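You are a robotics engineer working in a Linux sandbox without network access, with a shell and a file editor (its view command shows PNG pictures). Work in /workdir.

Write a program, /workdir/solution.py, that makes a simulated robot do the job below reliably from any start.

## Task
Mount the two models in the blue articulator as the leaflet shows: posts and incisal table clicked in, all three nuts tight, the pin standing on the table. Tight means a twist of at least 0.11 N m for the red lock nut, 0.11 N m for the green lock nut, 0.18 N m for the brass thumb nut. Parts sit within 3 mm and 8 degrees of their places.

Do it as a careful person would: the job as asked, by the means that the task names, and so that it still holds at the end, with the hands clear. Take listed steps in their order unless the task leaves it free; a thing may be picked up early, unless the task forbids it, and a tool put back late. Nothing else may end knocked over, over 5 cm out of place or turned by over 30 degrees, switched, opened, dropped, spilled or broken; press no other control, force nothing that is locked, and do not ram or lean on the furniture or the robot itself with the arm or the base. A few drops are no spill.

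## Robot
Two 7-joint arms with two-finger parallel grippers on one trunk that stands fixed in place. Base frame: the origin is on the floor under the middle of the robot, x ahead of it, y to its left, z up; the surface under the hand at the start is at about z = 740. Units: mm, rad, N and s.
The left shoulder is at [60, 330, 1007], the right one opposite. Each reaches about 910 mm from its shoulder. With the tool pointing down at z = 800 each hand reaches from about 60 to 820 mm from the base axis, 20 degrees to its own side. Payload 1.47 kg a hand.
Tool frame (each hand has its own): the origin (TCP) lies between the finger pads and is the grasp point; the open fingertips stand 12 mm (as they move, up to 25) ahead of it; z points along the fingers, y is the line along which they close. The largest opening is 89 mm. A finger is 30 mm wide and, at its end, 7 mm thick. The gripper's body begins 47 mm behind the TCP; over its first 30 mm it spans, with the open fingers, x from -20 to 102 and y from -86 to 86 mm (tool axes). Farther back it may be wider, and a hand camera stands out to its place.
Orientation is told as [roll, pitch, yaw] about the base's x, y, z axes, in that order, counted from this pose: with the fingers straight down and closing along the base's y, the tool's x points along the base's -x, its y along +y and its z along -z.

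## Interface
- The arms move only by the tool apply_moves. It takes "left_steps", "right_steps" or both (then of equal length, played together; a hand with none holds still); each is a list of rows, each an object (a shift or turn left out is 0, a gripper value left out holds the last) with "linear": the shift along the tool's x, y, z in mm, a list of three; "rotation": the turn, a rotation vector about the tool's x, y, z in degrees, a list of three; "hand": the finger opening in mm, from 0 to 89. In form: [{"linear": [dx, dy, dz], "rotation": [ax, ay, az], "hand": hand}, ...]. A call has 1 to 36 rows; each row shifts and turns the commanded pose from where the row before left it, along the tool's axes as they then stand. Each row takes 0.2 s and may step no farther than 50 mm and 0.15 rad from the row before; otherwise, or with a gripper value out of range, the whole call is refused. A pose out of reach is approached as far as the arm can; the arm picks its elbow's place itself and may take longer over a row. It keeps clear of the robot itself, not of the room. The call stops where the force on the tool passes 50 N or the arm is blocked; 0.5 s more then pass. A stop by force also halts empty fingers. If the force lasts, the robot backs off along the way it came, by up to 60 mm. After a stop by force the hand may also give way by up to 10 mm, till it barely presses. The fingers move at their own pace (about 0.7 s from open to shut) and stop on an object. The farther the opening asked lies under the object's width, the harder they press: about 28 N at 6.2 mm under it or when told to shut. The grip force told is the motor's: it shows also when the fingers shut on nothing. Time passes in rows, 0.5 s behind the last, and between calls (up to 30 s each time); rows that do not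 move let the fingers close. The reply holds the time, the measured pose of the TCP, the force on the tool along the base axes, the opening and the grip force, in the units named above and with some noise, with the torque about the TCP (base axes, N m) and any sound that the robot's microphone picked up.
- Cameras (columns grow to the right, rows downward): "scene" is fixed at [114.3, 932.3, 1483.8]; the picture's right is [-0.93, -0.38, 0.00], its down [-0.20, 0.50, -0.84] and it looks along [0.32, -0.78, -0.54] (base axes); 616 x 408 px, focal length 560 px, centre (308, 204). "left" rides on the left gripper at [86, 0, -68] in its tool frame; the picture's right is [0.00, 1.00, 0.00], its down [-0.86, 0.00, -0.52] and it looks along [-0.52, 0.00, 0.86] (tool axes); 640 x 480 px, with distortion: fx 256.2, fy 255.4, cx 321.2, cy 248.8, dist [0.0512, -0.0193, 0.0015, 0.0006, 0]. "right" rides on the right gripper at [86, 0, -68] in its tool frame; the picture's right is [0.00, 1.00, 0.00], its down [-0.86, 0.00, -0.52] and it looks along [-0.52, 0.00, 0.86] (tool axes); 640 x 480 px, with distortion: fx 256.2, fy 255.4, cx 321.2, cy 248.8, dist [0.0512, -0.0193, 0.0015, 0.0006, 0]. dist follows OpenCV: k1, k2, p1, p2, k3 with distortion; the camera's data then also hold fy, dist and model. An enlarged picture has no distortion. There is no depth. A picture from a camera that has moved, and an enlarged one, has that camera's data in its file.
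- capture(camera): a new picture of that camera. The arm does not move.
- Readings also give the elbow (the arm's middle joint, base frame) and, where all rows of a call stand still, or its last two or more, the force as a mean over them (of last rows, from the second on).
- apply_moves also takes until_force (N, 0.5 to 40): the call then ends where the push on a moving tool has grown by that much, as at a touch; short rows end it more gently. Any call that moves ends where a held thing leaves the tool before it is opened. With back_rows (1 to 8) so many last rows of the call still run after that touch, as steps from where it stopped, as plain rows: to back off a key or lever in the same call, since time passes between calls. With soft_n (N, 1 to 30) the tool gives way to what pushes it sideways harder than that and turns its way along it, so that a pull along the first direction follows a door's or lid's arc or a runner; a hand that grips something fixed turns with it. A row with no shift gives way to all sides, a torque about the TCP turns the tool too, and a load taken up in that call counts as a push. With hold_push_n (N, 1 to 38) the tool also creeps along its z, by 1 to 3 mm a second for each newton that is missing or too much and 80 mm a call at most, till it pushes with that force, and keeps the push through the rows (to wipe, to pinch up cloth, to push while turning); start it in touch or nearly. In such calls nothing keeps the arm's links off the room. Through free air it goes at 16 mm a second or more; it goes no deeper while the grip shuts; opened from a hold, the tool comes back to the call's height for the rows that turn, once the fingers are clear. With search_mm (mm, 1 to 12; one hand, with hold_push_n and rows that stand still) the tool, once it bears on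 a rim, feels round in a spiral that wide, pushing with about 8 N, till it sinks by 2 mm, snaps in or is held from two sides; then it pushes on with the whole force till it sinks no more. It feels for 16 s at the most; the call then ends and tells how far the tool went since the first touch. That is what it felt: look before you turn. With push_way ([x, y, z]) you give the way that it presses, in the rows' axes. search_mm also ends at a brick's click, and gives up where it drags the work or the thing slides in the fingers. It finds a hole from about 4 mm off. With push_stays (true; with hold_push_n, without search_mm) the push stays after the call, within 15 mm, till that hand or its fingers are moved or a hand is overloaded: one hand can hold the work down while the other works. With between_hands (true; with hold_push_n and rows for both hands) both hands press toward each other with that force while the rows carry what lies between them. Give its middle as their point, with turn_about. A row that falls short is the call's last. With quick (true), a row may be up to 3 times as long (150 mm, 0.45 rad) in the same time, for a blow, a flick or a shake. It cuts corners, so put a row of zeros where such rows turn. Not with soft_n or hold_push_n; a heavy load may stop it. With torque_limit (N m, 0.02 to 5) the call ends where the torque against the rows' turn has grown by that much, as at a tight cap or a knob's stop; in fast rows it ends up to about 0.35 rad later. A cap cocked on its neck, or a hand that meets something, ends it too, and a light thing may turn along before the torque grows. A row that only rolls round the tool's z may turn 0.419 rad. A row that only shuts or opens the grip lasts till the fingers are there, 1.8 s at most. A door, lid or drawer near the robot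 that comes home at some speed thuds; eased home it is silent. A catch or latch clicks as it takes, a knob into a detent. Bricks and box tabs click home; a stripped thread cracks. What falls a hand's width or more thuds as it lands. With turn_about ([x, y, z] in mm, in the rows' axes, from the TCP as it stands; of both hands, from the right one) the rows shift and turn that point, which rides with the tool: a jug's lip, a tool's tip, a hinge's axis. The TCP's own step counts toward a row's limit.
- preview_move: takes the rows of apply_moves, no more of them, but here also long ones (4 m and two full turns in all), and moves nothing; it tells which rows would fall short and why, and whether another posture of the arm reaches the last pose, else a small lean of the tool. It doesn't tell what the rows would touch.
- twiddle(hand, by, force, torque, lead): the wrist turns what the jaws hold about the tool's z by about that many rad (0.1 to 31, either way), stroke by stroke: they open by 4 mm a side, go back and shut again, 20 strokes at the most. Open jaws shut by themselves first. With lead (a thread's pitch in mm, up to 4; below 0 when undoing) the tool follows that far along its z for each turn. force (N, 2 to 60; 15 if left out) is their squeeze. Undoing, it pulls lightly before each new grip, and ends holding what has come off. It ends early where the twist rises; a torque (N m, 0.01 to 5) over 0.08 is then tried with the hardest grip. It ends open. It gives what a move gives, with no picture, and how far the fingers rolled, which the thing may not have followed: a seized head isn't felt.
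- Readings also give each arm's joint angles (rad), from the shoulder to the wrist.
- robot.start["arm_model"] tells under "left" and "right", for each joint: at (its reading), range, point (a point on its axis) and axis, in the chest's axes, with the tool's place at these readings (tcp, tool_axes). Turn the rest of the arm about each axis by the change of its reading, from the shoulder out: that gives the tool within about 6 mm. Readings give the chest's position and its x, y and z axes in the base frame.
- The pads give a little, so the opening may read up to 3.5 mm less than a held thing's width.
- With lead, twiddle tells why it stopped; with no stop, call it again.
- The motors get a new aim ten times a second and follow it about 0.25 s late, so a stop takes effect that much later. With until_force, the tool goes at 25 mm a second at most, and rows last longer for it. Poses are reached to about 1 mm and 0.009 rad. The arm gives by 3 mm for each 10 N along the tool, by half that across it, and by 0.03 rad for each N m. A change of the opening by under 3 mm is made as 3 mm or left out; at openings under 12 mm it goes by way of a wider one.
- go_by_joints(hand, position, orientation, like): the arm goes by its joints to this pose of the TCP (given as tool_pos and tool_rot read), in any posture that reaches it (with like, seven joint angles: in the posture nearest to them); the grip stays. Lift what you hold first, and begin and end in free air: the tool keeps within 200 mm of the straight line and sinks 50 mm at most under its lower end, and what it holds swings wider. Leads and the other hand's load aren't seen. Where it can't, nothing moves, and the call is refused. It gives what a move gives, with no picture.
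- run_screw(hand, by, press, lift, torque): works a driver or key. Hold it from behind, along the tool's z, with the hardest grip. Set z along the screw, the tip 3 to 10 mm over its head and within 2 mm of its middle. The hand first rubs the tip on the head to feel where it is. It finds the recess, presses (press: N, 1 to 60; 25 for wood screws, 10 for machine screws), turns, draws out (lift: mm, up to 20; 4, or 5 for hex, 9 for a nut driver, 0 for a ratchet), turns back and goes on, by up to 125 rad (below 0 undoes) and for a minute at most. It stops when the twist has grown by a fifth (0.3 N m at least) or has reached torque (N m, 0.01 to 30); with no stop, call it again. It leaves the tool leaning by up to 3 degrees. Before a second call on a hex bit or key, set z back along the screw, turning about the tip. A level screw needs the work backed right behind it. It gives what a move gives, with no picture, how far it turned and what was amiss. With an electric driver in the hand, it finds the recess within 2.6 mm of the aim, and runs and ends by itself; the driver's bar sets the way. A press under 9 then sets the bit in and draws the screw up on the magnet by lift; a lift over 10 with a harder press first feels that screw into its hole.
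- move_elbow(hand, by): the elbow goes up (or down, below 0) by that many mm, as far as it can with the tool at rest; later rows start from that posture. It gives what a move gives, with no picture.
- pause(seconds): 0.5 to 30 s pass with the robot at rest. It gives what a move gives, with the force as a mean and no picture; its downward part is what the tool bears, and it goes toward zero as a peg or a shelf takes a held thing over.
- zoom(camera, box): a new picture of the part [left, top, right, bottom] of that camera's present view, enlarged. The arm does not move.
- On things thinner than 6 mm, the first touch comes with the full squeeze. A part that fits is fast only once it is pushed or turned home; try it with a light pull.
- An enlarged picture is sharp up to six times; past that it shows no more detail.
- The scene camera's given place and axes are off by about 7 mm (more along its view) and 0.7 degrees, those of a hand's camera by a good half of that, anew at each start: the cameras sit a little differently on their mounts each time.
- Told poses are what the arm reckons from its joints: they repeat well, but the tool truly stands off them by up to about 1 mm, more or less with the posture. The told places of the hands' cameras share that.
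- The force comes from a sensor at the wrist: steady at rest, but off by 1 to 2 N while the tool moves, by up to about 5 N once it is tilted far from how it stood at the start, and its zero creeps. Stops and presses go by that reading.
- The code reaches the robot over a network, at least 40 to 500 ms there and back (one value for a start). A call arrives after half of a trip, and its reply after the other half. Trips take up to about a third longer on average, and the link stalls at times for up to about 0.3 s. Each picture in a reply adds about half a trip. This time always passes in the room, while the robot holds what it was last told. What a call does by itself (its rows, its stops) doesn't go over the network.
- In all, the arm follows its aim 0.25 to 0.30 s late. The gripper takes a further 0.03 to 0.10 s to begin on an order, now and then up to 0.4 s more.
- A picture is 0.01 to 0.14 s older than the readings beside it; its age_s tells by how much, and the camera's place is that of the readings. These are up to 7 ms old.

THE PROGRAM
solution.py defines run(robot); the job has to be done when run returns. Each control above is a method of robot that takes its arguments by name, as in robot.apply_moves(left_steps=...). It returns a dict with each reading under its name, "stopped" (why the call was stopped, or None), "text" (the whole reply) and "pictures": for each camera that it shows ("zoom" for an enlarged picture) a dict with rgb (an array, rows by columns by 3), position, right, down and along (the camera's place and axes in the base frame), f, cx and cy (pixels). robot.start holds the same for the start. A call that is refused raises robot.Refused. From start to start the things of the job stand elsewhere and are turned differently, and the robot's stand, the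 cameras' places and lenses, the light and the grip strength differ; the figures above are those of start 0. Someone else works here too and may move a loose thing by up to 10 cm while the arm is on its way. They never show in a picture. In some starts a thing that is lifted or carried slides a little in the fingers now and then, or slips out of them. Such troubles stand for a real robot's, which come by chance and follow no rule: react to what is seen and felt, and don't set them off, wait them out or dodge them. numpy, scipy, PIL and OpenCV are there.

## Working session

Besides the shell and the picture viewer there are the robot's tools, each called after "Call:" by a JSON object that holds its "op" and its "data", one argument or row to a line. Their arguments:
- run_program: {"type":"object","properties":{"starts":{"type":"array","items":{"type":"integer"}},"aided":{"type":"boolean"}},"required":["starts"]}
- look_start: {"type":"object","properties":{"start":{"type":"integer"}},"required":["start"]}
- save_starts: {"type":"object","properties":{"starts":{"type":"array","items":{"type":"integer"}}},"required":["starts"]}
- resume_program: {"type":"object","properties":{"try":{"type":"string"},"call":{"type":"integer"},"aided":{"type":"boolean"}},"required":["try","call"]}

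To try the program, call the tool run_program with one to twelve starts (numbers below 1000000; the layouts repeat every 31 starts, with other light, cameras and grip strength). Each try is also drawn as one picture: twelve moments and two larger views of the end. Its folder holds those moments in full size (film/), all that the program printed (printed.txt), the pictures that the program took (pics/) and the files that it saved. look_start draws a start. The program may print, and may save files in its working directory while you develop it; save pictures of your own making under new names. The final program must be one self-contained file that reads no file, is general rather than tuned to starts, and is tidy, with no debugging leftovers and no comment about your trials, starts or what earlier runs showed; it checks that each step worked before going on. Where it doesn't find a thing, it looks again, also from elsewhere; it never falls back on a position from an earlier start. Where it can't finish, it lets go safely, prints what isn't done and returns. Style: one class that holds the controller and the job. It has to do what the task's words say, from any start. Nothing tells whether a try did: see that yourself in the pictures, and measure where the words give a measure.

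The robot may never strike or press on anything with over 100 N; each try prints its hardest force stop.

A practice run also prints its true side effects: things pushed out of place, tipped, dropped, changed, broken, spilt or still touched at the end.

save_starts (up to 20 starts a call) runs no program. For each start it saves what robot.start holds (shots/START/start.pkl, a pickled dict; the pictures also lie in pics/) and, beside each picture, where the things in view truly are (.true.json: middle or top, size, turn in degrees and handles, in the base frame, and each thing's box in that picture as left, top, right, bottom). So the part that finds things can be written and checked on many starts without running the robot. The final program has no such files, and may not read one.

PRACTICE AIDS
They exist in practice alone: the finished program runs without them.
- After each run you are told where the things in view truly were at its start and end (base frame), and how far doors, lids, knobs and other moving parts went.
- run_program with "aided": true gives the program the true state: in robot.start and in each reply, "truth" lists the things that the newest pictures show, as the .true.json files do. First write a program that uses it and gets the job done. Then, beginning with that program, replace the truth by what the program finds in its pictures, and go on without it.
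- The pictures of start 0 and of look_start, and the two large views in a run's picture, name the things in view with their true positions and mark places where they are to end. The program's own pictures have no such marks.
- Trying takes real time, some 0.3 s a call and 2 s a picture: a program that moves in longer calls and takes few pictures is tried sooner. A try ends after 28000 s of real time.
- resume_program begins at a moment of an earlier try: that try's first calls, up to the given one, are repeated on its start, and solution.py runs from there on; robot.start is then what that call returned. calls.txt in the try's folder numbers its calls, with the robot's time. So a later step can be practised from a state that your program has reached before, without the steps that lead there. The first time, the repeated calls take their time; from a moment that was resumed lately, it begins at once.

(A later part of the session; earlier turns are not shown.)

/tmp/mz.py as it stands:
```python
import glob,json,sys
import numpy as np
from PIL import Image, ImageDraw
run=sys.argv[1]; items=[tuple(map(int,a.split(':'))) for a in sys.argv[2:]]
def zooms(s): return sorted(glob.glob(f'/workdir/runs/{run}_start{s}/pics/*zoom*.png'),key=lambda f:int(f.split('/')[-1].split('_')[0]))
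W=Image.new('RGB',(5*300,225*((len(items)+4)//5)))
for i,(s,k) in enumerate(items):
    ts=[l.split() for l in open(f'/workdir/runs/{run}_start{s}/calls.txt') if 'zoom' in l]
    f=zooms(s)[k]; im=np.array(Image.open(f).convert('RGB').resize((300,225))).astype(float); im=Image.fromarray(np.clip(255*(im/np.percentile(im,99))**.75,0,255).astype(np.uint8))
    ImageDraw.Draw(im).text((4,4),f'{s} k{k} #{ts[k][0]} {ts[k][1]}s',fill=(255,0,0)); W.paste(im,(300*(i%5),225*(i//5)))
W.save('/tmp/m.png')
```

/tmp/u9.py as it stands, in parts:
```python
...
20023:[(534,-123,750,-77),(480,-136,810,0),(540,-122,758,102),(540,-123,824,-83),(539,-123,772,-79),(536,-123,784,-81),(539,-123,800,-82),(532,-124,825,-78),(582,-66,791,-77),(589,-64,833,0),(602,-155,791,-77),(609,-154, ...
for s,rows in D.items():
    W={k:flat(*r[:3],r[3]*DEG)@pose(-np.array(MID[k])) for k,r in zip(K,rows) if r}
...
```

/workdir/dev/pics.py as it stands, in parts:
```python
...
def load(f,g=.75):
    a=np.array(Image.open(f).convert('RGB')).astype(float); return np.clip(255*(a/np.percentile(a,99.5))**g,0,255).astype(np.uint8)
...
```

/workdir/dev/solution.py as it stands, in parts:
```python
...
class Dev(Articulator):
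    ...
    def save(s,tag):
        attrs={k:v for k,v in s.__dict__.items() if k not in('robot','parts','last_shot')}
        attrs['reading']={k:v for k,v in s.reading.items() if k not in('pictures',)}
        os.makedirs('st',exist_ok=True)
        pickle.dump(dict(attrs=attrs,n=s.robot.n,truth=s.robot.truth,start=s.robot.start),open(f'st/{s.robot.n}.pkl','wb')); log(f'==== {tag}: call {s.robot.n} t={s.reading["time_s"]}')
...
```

```bash
cd /workdir && python3 - <<'E'
s=open('/tmp/u9.py').read()
head=s[:s.index('\nD={')+1]; tail=s[s.index('for s,rows in D.items()'):]
D='''D={20034:[(613,-139,750,-85),(558,-144,810,0),(620,-139,758,94),(620,-139,824,89),(619,-139,772,-87),(616,-140,784,-89),(619,-140,800,-91),(611,-140,825,-86),(669,-89,791,-86),(676,-88,833,0),(676,-180,791,-85),(684,-180,833,0),(558,-144,760,95),(620,-139,832,0)],
20036:[(609,-133,750,-91),(554,-132,810,0),(616,-134,758,89),(616,-134,824,84),(615,-134,772,-92),(612,-134,784,-94),(615,-134,800,-95),(607,-134,825,-91),(669,-88,791,-91),(677,-88,833,0),(668,-180,791,-90),(676,-180,833,0),(554,-133,760,89),(616,-134,832,0)],
20037:[(559,-208,750,-83),(504,-214,810,0),(566,-207,758,-84),(566,-207,824,92),(565,-207,772,-85),(562,-208,784,-86),(565,-208,800,-87),(557,-208,825,-83),(613,-155,791,-83),(620,-154,833,0),(624,-246,791,-83),(632,-245,833,0),(504,-215,760,7),(566,-207,832,0)],
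20038:[(554,-172,750,-89),(498,-174,810,0),(561,-172,758,-90),(560,-173,824,87),(560,-173,772,-90),(557,-173,784,-92),(560,-173,800,-93),(552,-173,825,-89),(612,-125,791,-89),(620,-125,833,0),(615,-217,791,-89),(622,-217,833,0),(499,-174,760,-179),(560,-173,832,0)],
20039:[(616,12,750,-96),(560,18,810,0),(622,11,758,83),(622,12,824,79),(621,12,772,-97),(619,12,784,-99),(621,12,800,-101),(614,12,825,-96),(680,51,791,-96),(687,50,833,0),(670,-41,791,-96),(677,-41,833,0),(561,18,760,84),(622,12,832,0)],
20040:[(616,-34,750,-75),(563,-49,810,0),(623,-33,758,104),(623,-33,824,-80),(622,-33,772,-77),(619,-34,784,-78),(622,-34,800,-80),(615,-35,825,-75),(662,26,791,-75),(669,28,833,0),(686,-63,791,-75),(693,-61,833,0),(563,-49,760,-165),(623,-33,832,0)],
20041:[(613,8,750,-94),(557,12,810,0),(619,7,758,-95),(619,8,824,-99),(618,8,772,-95),(615,8,784,-97),(618,8,800,-99),(610,8,825,-94),(675,49,791,-94),(683,48,833,0),(669,-43,791,-94),(676,-43,833,0),N,(619,8,832,0)],
20042:[(591,-159,750,-115),(540,-136,810,0),(596,-162,758,-116),(596,-162,824,61),(595,-162,772,-117),(592,-161,784,-118),(595,-162,800,-120),(589,-159,825,-114),(664,-142,791,-115),(670,-145,833,0),(625,-226,791,-115),N,(540,-136,760,-115),(596,-162,832,0)],
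20043:[(564,6,750,-95),(509,10,810,0),(571,5,758,84),(571,5,824,-101),(570,5,772,-97),(567,5,784,-98),(570,4,800,-100),(562,5,825,-95),(627,47,791,-95),(634,46,833,0),(620,-45,791,-95),(627,-45,833,0),(509,10,760,86),(571,5,832,0)],
20044:[(482,-54,750,168),(495,0,810,0),(481,-61,758,-13),(482,-61,824,164),(482,-60,772,165),N,(482,-60,800,163),(484,-53,825,168),(514,-122,791,168),(513,-129,833,0),(425,-103,791,168),(423,-110,833,0),(494,0,760,78),(482,-61,832,0)],
20045:[(606,-66,750,-107),(552,-51,810,0),(612,-69,758,73),(612,-70,824,68),(611,-69,772,-109),(608,-68,784,-110),(611,-69,800,-112),(603,-67,825,-107),(676,-40,791,-107),(683,-42,833,0),(650,-128,791,-106),(657,-130,833,0),N,(612,-70,832,0)],
20046:[(572,-66,750,-85),(517,-72,810,0),(579,-66,758,-85),(579,-67,824,-90),(578,-67,772,-86),(575,-67,784,-88),(578,-67,800,-90),(570,-67,825,-85),(627,-15,791,-85),(635,-15,833,0),(636,-107,791,-85),(643,-106,833,0),(517,-72,760,5),(579,-67,832,0)],
20047:[(570,-23,750,-81),(515,-32,810,0),(576,-22,758,98),(576,-23,824,94),(575,-23,772,-82),(572,-24,784,-84),(575,-23,800,-85),(568,-24,825,-81),(621,32,791,-81),(629,33,833,0),(636,-59,791,-81),(643,-58,833,0),(515,-32,760,9),(576,-23,832,0)]}
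'''
open('/tmp/u11.py','w').write(head+D+tail)
E
python3 /tmp/u11.py; python3 - <<'E'
import glob,json,re,subprocess
items=[]
for r in sorted(glob.glob('/workdir/runs/061_start*')+glob.glob('/workdir/runs/062_start*')):
    fs=sorted(glob.glob(r+'/pics/*zoom*.json'),key=lambda f:int(re.match(r'\d+',f.split('/')[-1])[0]))
    wide=[k for k,f in enumerate(fs) if json.load(open(f))['f']<262][8:]
    print(r.split('/')[-1],len(fs),'wide after the survey:',wide)
    if '062_' in r:
        for k in wide:
            if k+1 not in wide and k-1 in wide: items.append(f'{r[-5:]}:{k+1}')
items+=['20041:-2','20042:-2','20042:-4','20044:-2','20045:-2']
subprocess.run(['python3','/tmp/mz.py','062']+items)
E
```

```text
20034 worst 1.9 mm (upper model), 6 deg (upper model) not listed: []
20036 worst 1.5 mm (incisal table), 5 deg (white plate) not listed: []
20037 worst 1.5 mm (green nut), 5 deg (white plate) not listed: []
20038 worst 1.6 mm (brass nut), 4 deg (white plate) not listed: []
20039 worst 1.3 mm (brass nut), 5 deg (upper model) not listed: []
20040 worst 1.8 mm (upper model), 5 deg (upper model) not listed: []
20041 worst 1.4 mm (red nut), 5 deg (white plate) not listed: ['incisal table']
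20042 worst 1.9 mm (bite record), 5 deg (upper model) not listed: ['green nut']
20043 worst 1.9 mm (upper model), 6 deg (white plate) not listed: []
20044 worst 2.1 mm (upper arm), 5 deg (upper model) not listed: ['bite record']
20045 worst 2.3 mm (brass nut), 5 deg (upper model) not listed: ['incisal table']
20046 worst 1.9 mm (brass nut), 5 deg (white plate) not listed: []
20047 worst 1.8 mm (bite record), 5 deg (white plate) not listed: []
061_start20034 170 wide after the survey: [109, 121, 122, 123, 124, 125, 134, 135, 136, 137, 138, 147, 148, 149, 150, 151]
062_start20036 126 wide after the survey: []
062_start20037 124 wide after the survey: []
062_start20038 153 wide after the survey: [49, 101, 102, 103, 104, 105]
062_start20039 130 wide after the survey: [67]
062_start20040 130 wide after the survey: []
062_start20041 124 wide after the survey: []
062_start20042 127 wide after the survey: []
062_start20043 140 wide after the survey: [40, 41, 42, 43, 44, 60]
062_start20044 131 wide after the survey: [52, 53, 54, 55, 56]
062_start20045 128 wide after the survey: []
062_start20046 119 wide after the survey: []
062_start20047 121 wide after the survey: [46]
```

View /tmp/m.png

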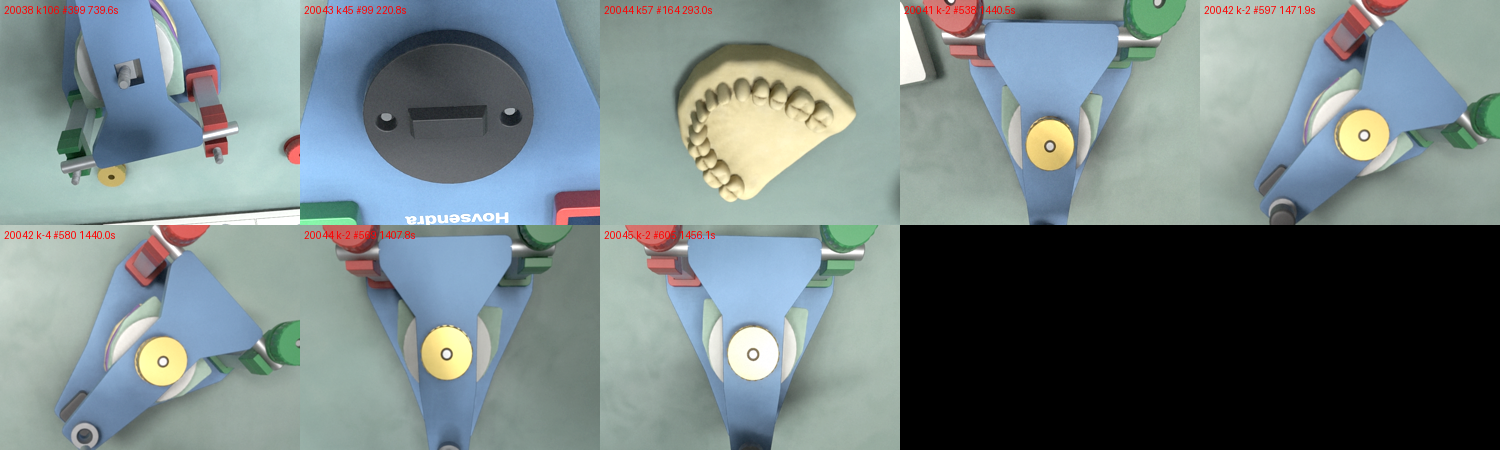

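```bash
cd /workdir && python3 /tmp/mz.py 061 20034:48 20034:49 20034:50 20034:51 20034:52 20034:119 20034:120 20034:126 20034:139 20034:152 && cp /tmp/m.png /tmp/ma.png && python3 /tmp/mz.py 062 20038:95 20038:97 20038:98 20038:99 20038:100 20043:36 20043:37 20043:38 20043:39 20043:45 20044:48 20044:49 20044:50 20044:51 20044:57 20041:52 20045:54 20044:74 20044:75 20044:76 && python3 -c "
from PIL import Image
a,b=Image.open('/tmp/ma.png'),Image.open('/tmp/m.png'); W=Image.new('RGB',(a.width,a.height+b.height)); W.paste(a,(0,0)); W.paste(b,(0,a.height)); W.save('/tmp/m.png')"; grep -A14 '^385 ' runs/062_start20038/calls.txt | head -0; sed -n '362,388p' runs/062_start20038/calls.txt | tr '\n' ';'; echo; cmp solution.py runs/062_start20047/solution.py && echo 'solution.py is the tested file'; grep -nE "open\(|pickle|truth|import (os|sys|json)|#" solution.py; grep -n "print(" solution.py; grep -c '^class ' solution.py
```

```text
362 670.4 s apply_moves;363 673.1 s apply_moves;364 675.8 s apply_moves;365 677.6 s apply_moves;366 679.3 s apply_moves;367 681.1 s apply_moves;368 681.3 s zoom;369 681.7 s zoom;370 682.1 s zoom;371 685.1 s apply_moves;372 685.3 s zoom;373 687.2 s apply_moves;374 688.6 s apply_moves;375 690.0 s apply_moves;376 692.5 s apply_moves;377 694.1 s apply_moves;378 695.4 s apply_moves;379 697.2 s apply_moves;380 700.4 s apply_moves;381 700.6 s zoom;382 701.7 s zoom;383 702.1 s zoom;384 703.1 s apply_moves;385 705.2 s apply_moves;386 706.6 s apply_moves;387 712.7 s apply_moves;388 712.8 s zoom;
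solution.py is the tested file
23:# ---------------------------------------------------------------- poses
112:# ---------------------------------------------------------------- edge models
232:# ---------------------------------------------------------------- fitting models to pictures
371:# ---------------------------------------------------------------- wide views of the table
376:# Lowest and highest brightness, redness and blueness, as logarithms of their ratio to the table's.
452:    points[:, 2] -= np.interp(points[:, 2] - TABLE, (30, 60), (6, 0))  # seen from above, low things seem to reach higher
484:# ---------------------------------------------------------------- the parts
485:# Each part's origin lies under its axis or key, y points to the articulator's back, z up.
623:MOUTH = model(solid(box(15, 15), 16.7, 17.7))  # of a post's hole in the rack, which looks like a black thing
626:CLICKS = {'incisal table': 14.9, 'green post': 81.8, 'red post': 81.8}  # the height of the face to press on
627:THREADS = {'green nut': (0.8, 0.2), 'red nut': (0.8, 0.2), 'brass nut': (1.0, 0.27)}  # pitch, and twist in N m
630:# ---------------------------------------------------------------- the hands
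732:GOOD, FAIR = 0.38, 0.3  # shares of a model's edges that a sure and a likely fit meet
759:    # ------------------------------------------------------------ moving
938:    # ------------------------------------------------------------ looking
1055:    # ------------------------------------------------------------ finding
1176:    # ------------------------------------------------------------ choosing a grasp
1304:    # ------------------------------------------------------------ handling
1335:            self.grip(hand, hold.width - 9)  # shut on nothing, the fingers would swing into the table
1440:    # ------------------------------------------------------------ bringing the frame within reach
1496:    # ------------------------------------------------------------ mounting
1711:            print('All parts are mounted.')
1713:            print(f'Stopped: {trouble}. Not done:', ', '.join(name for name in ORDER if name not in self.mounted))
1
```

View /tmp/m.png

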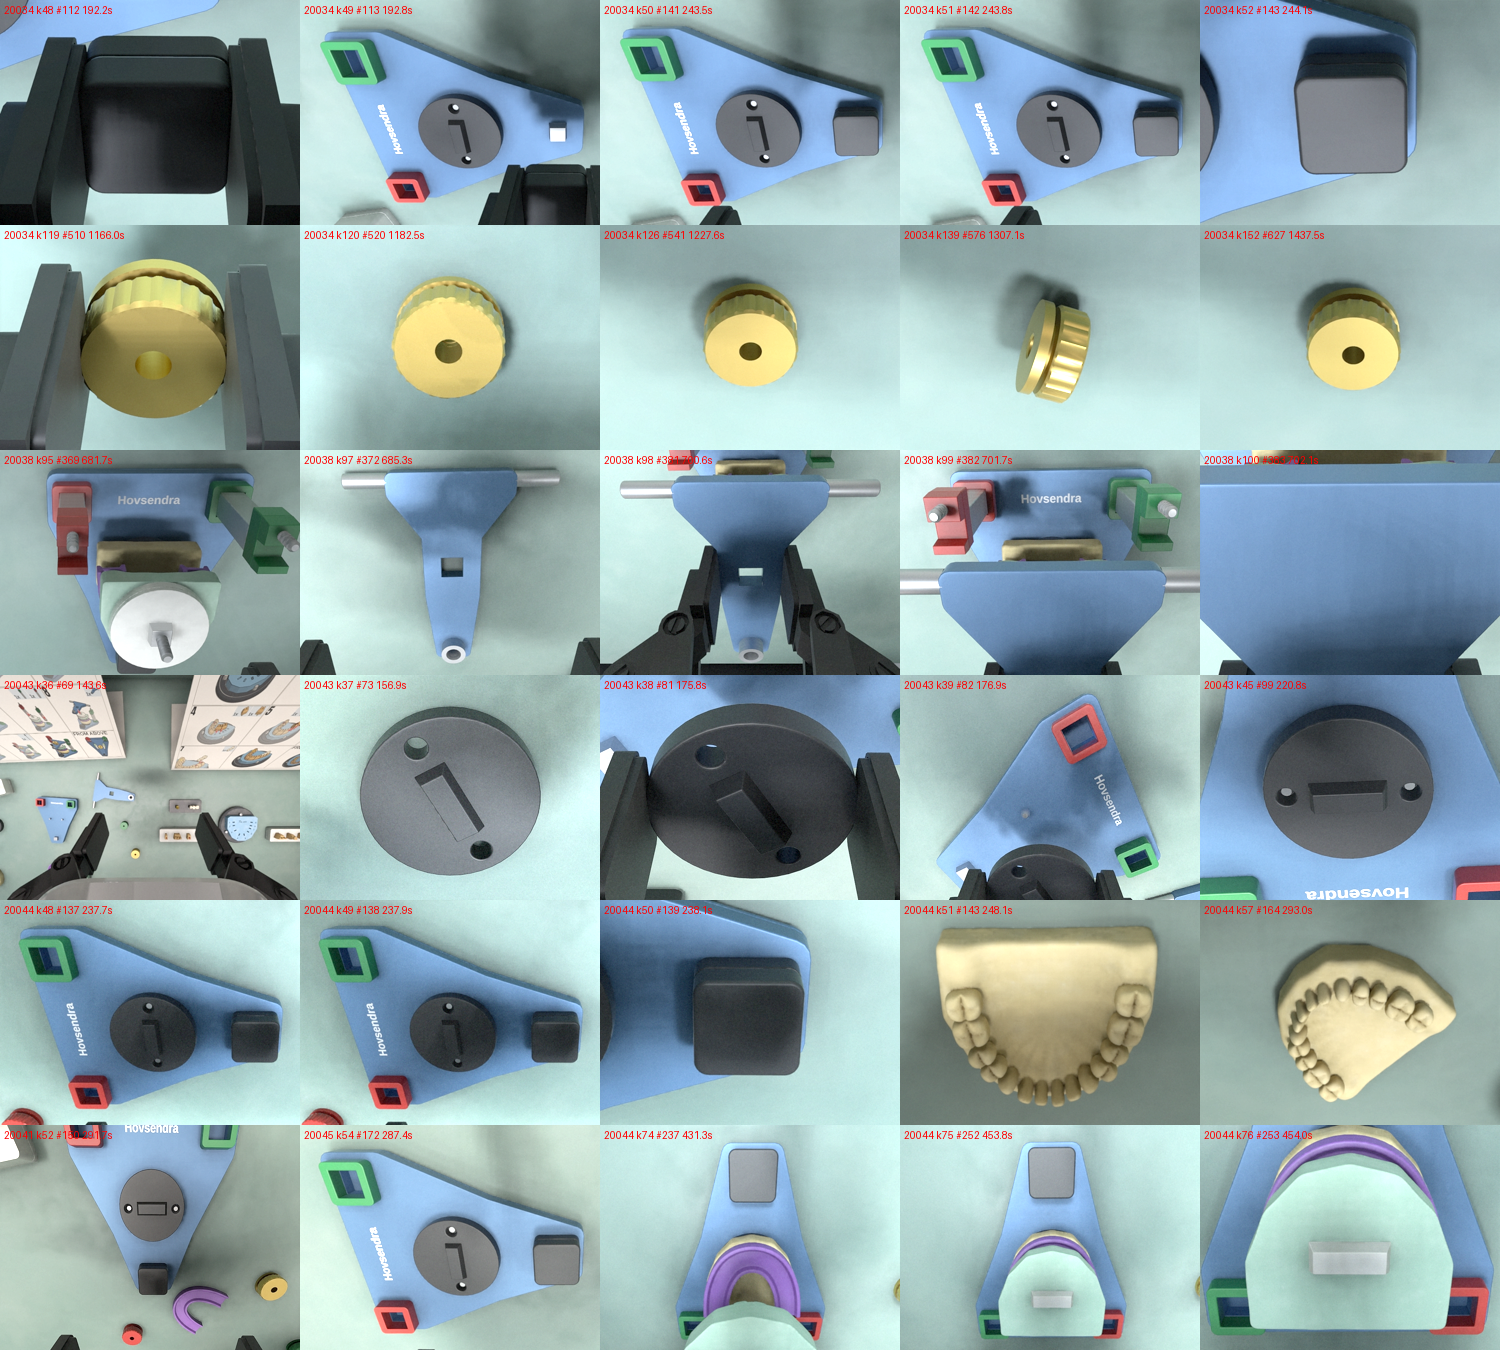

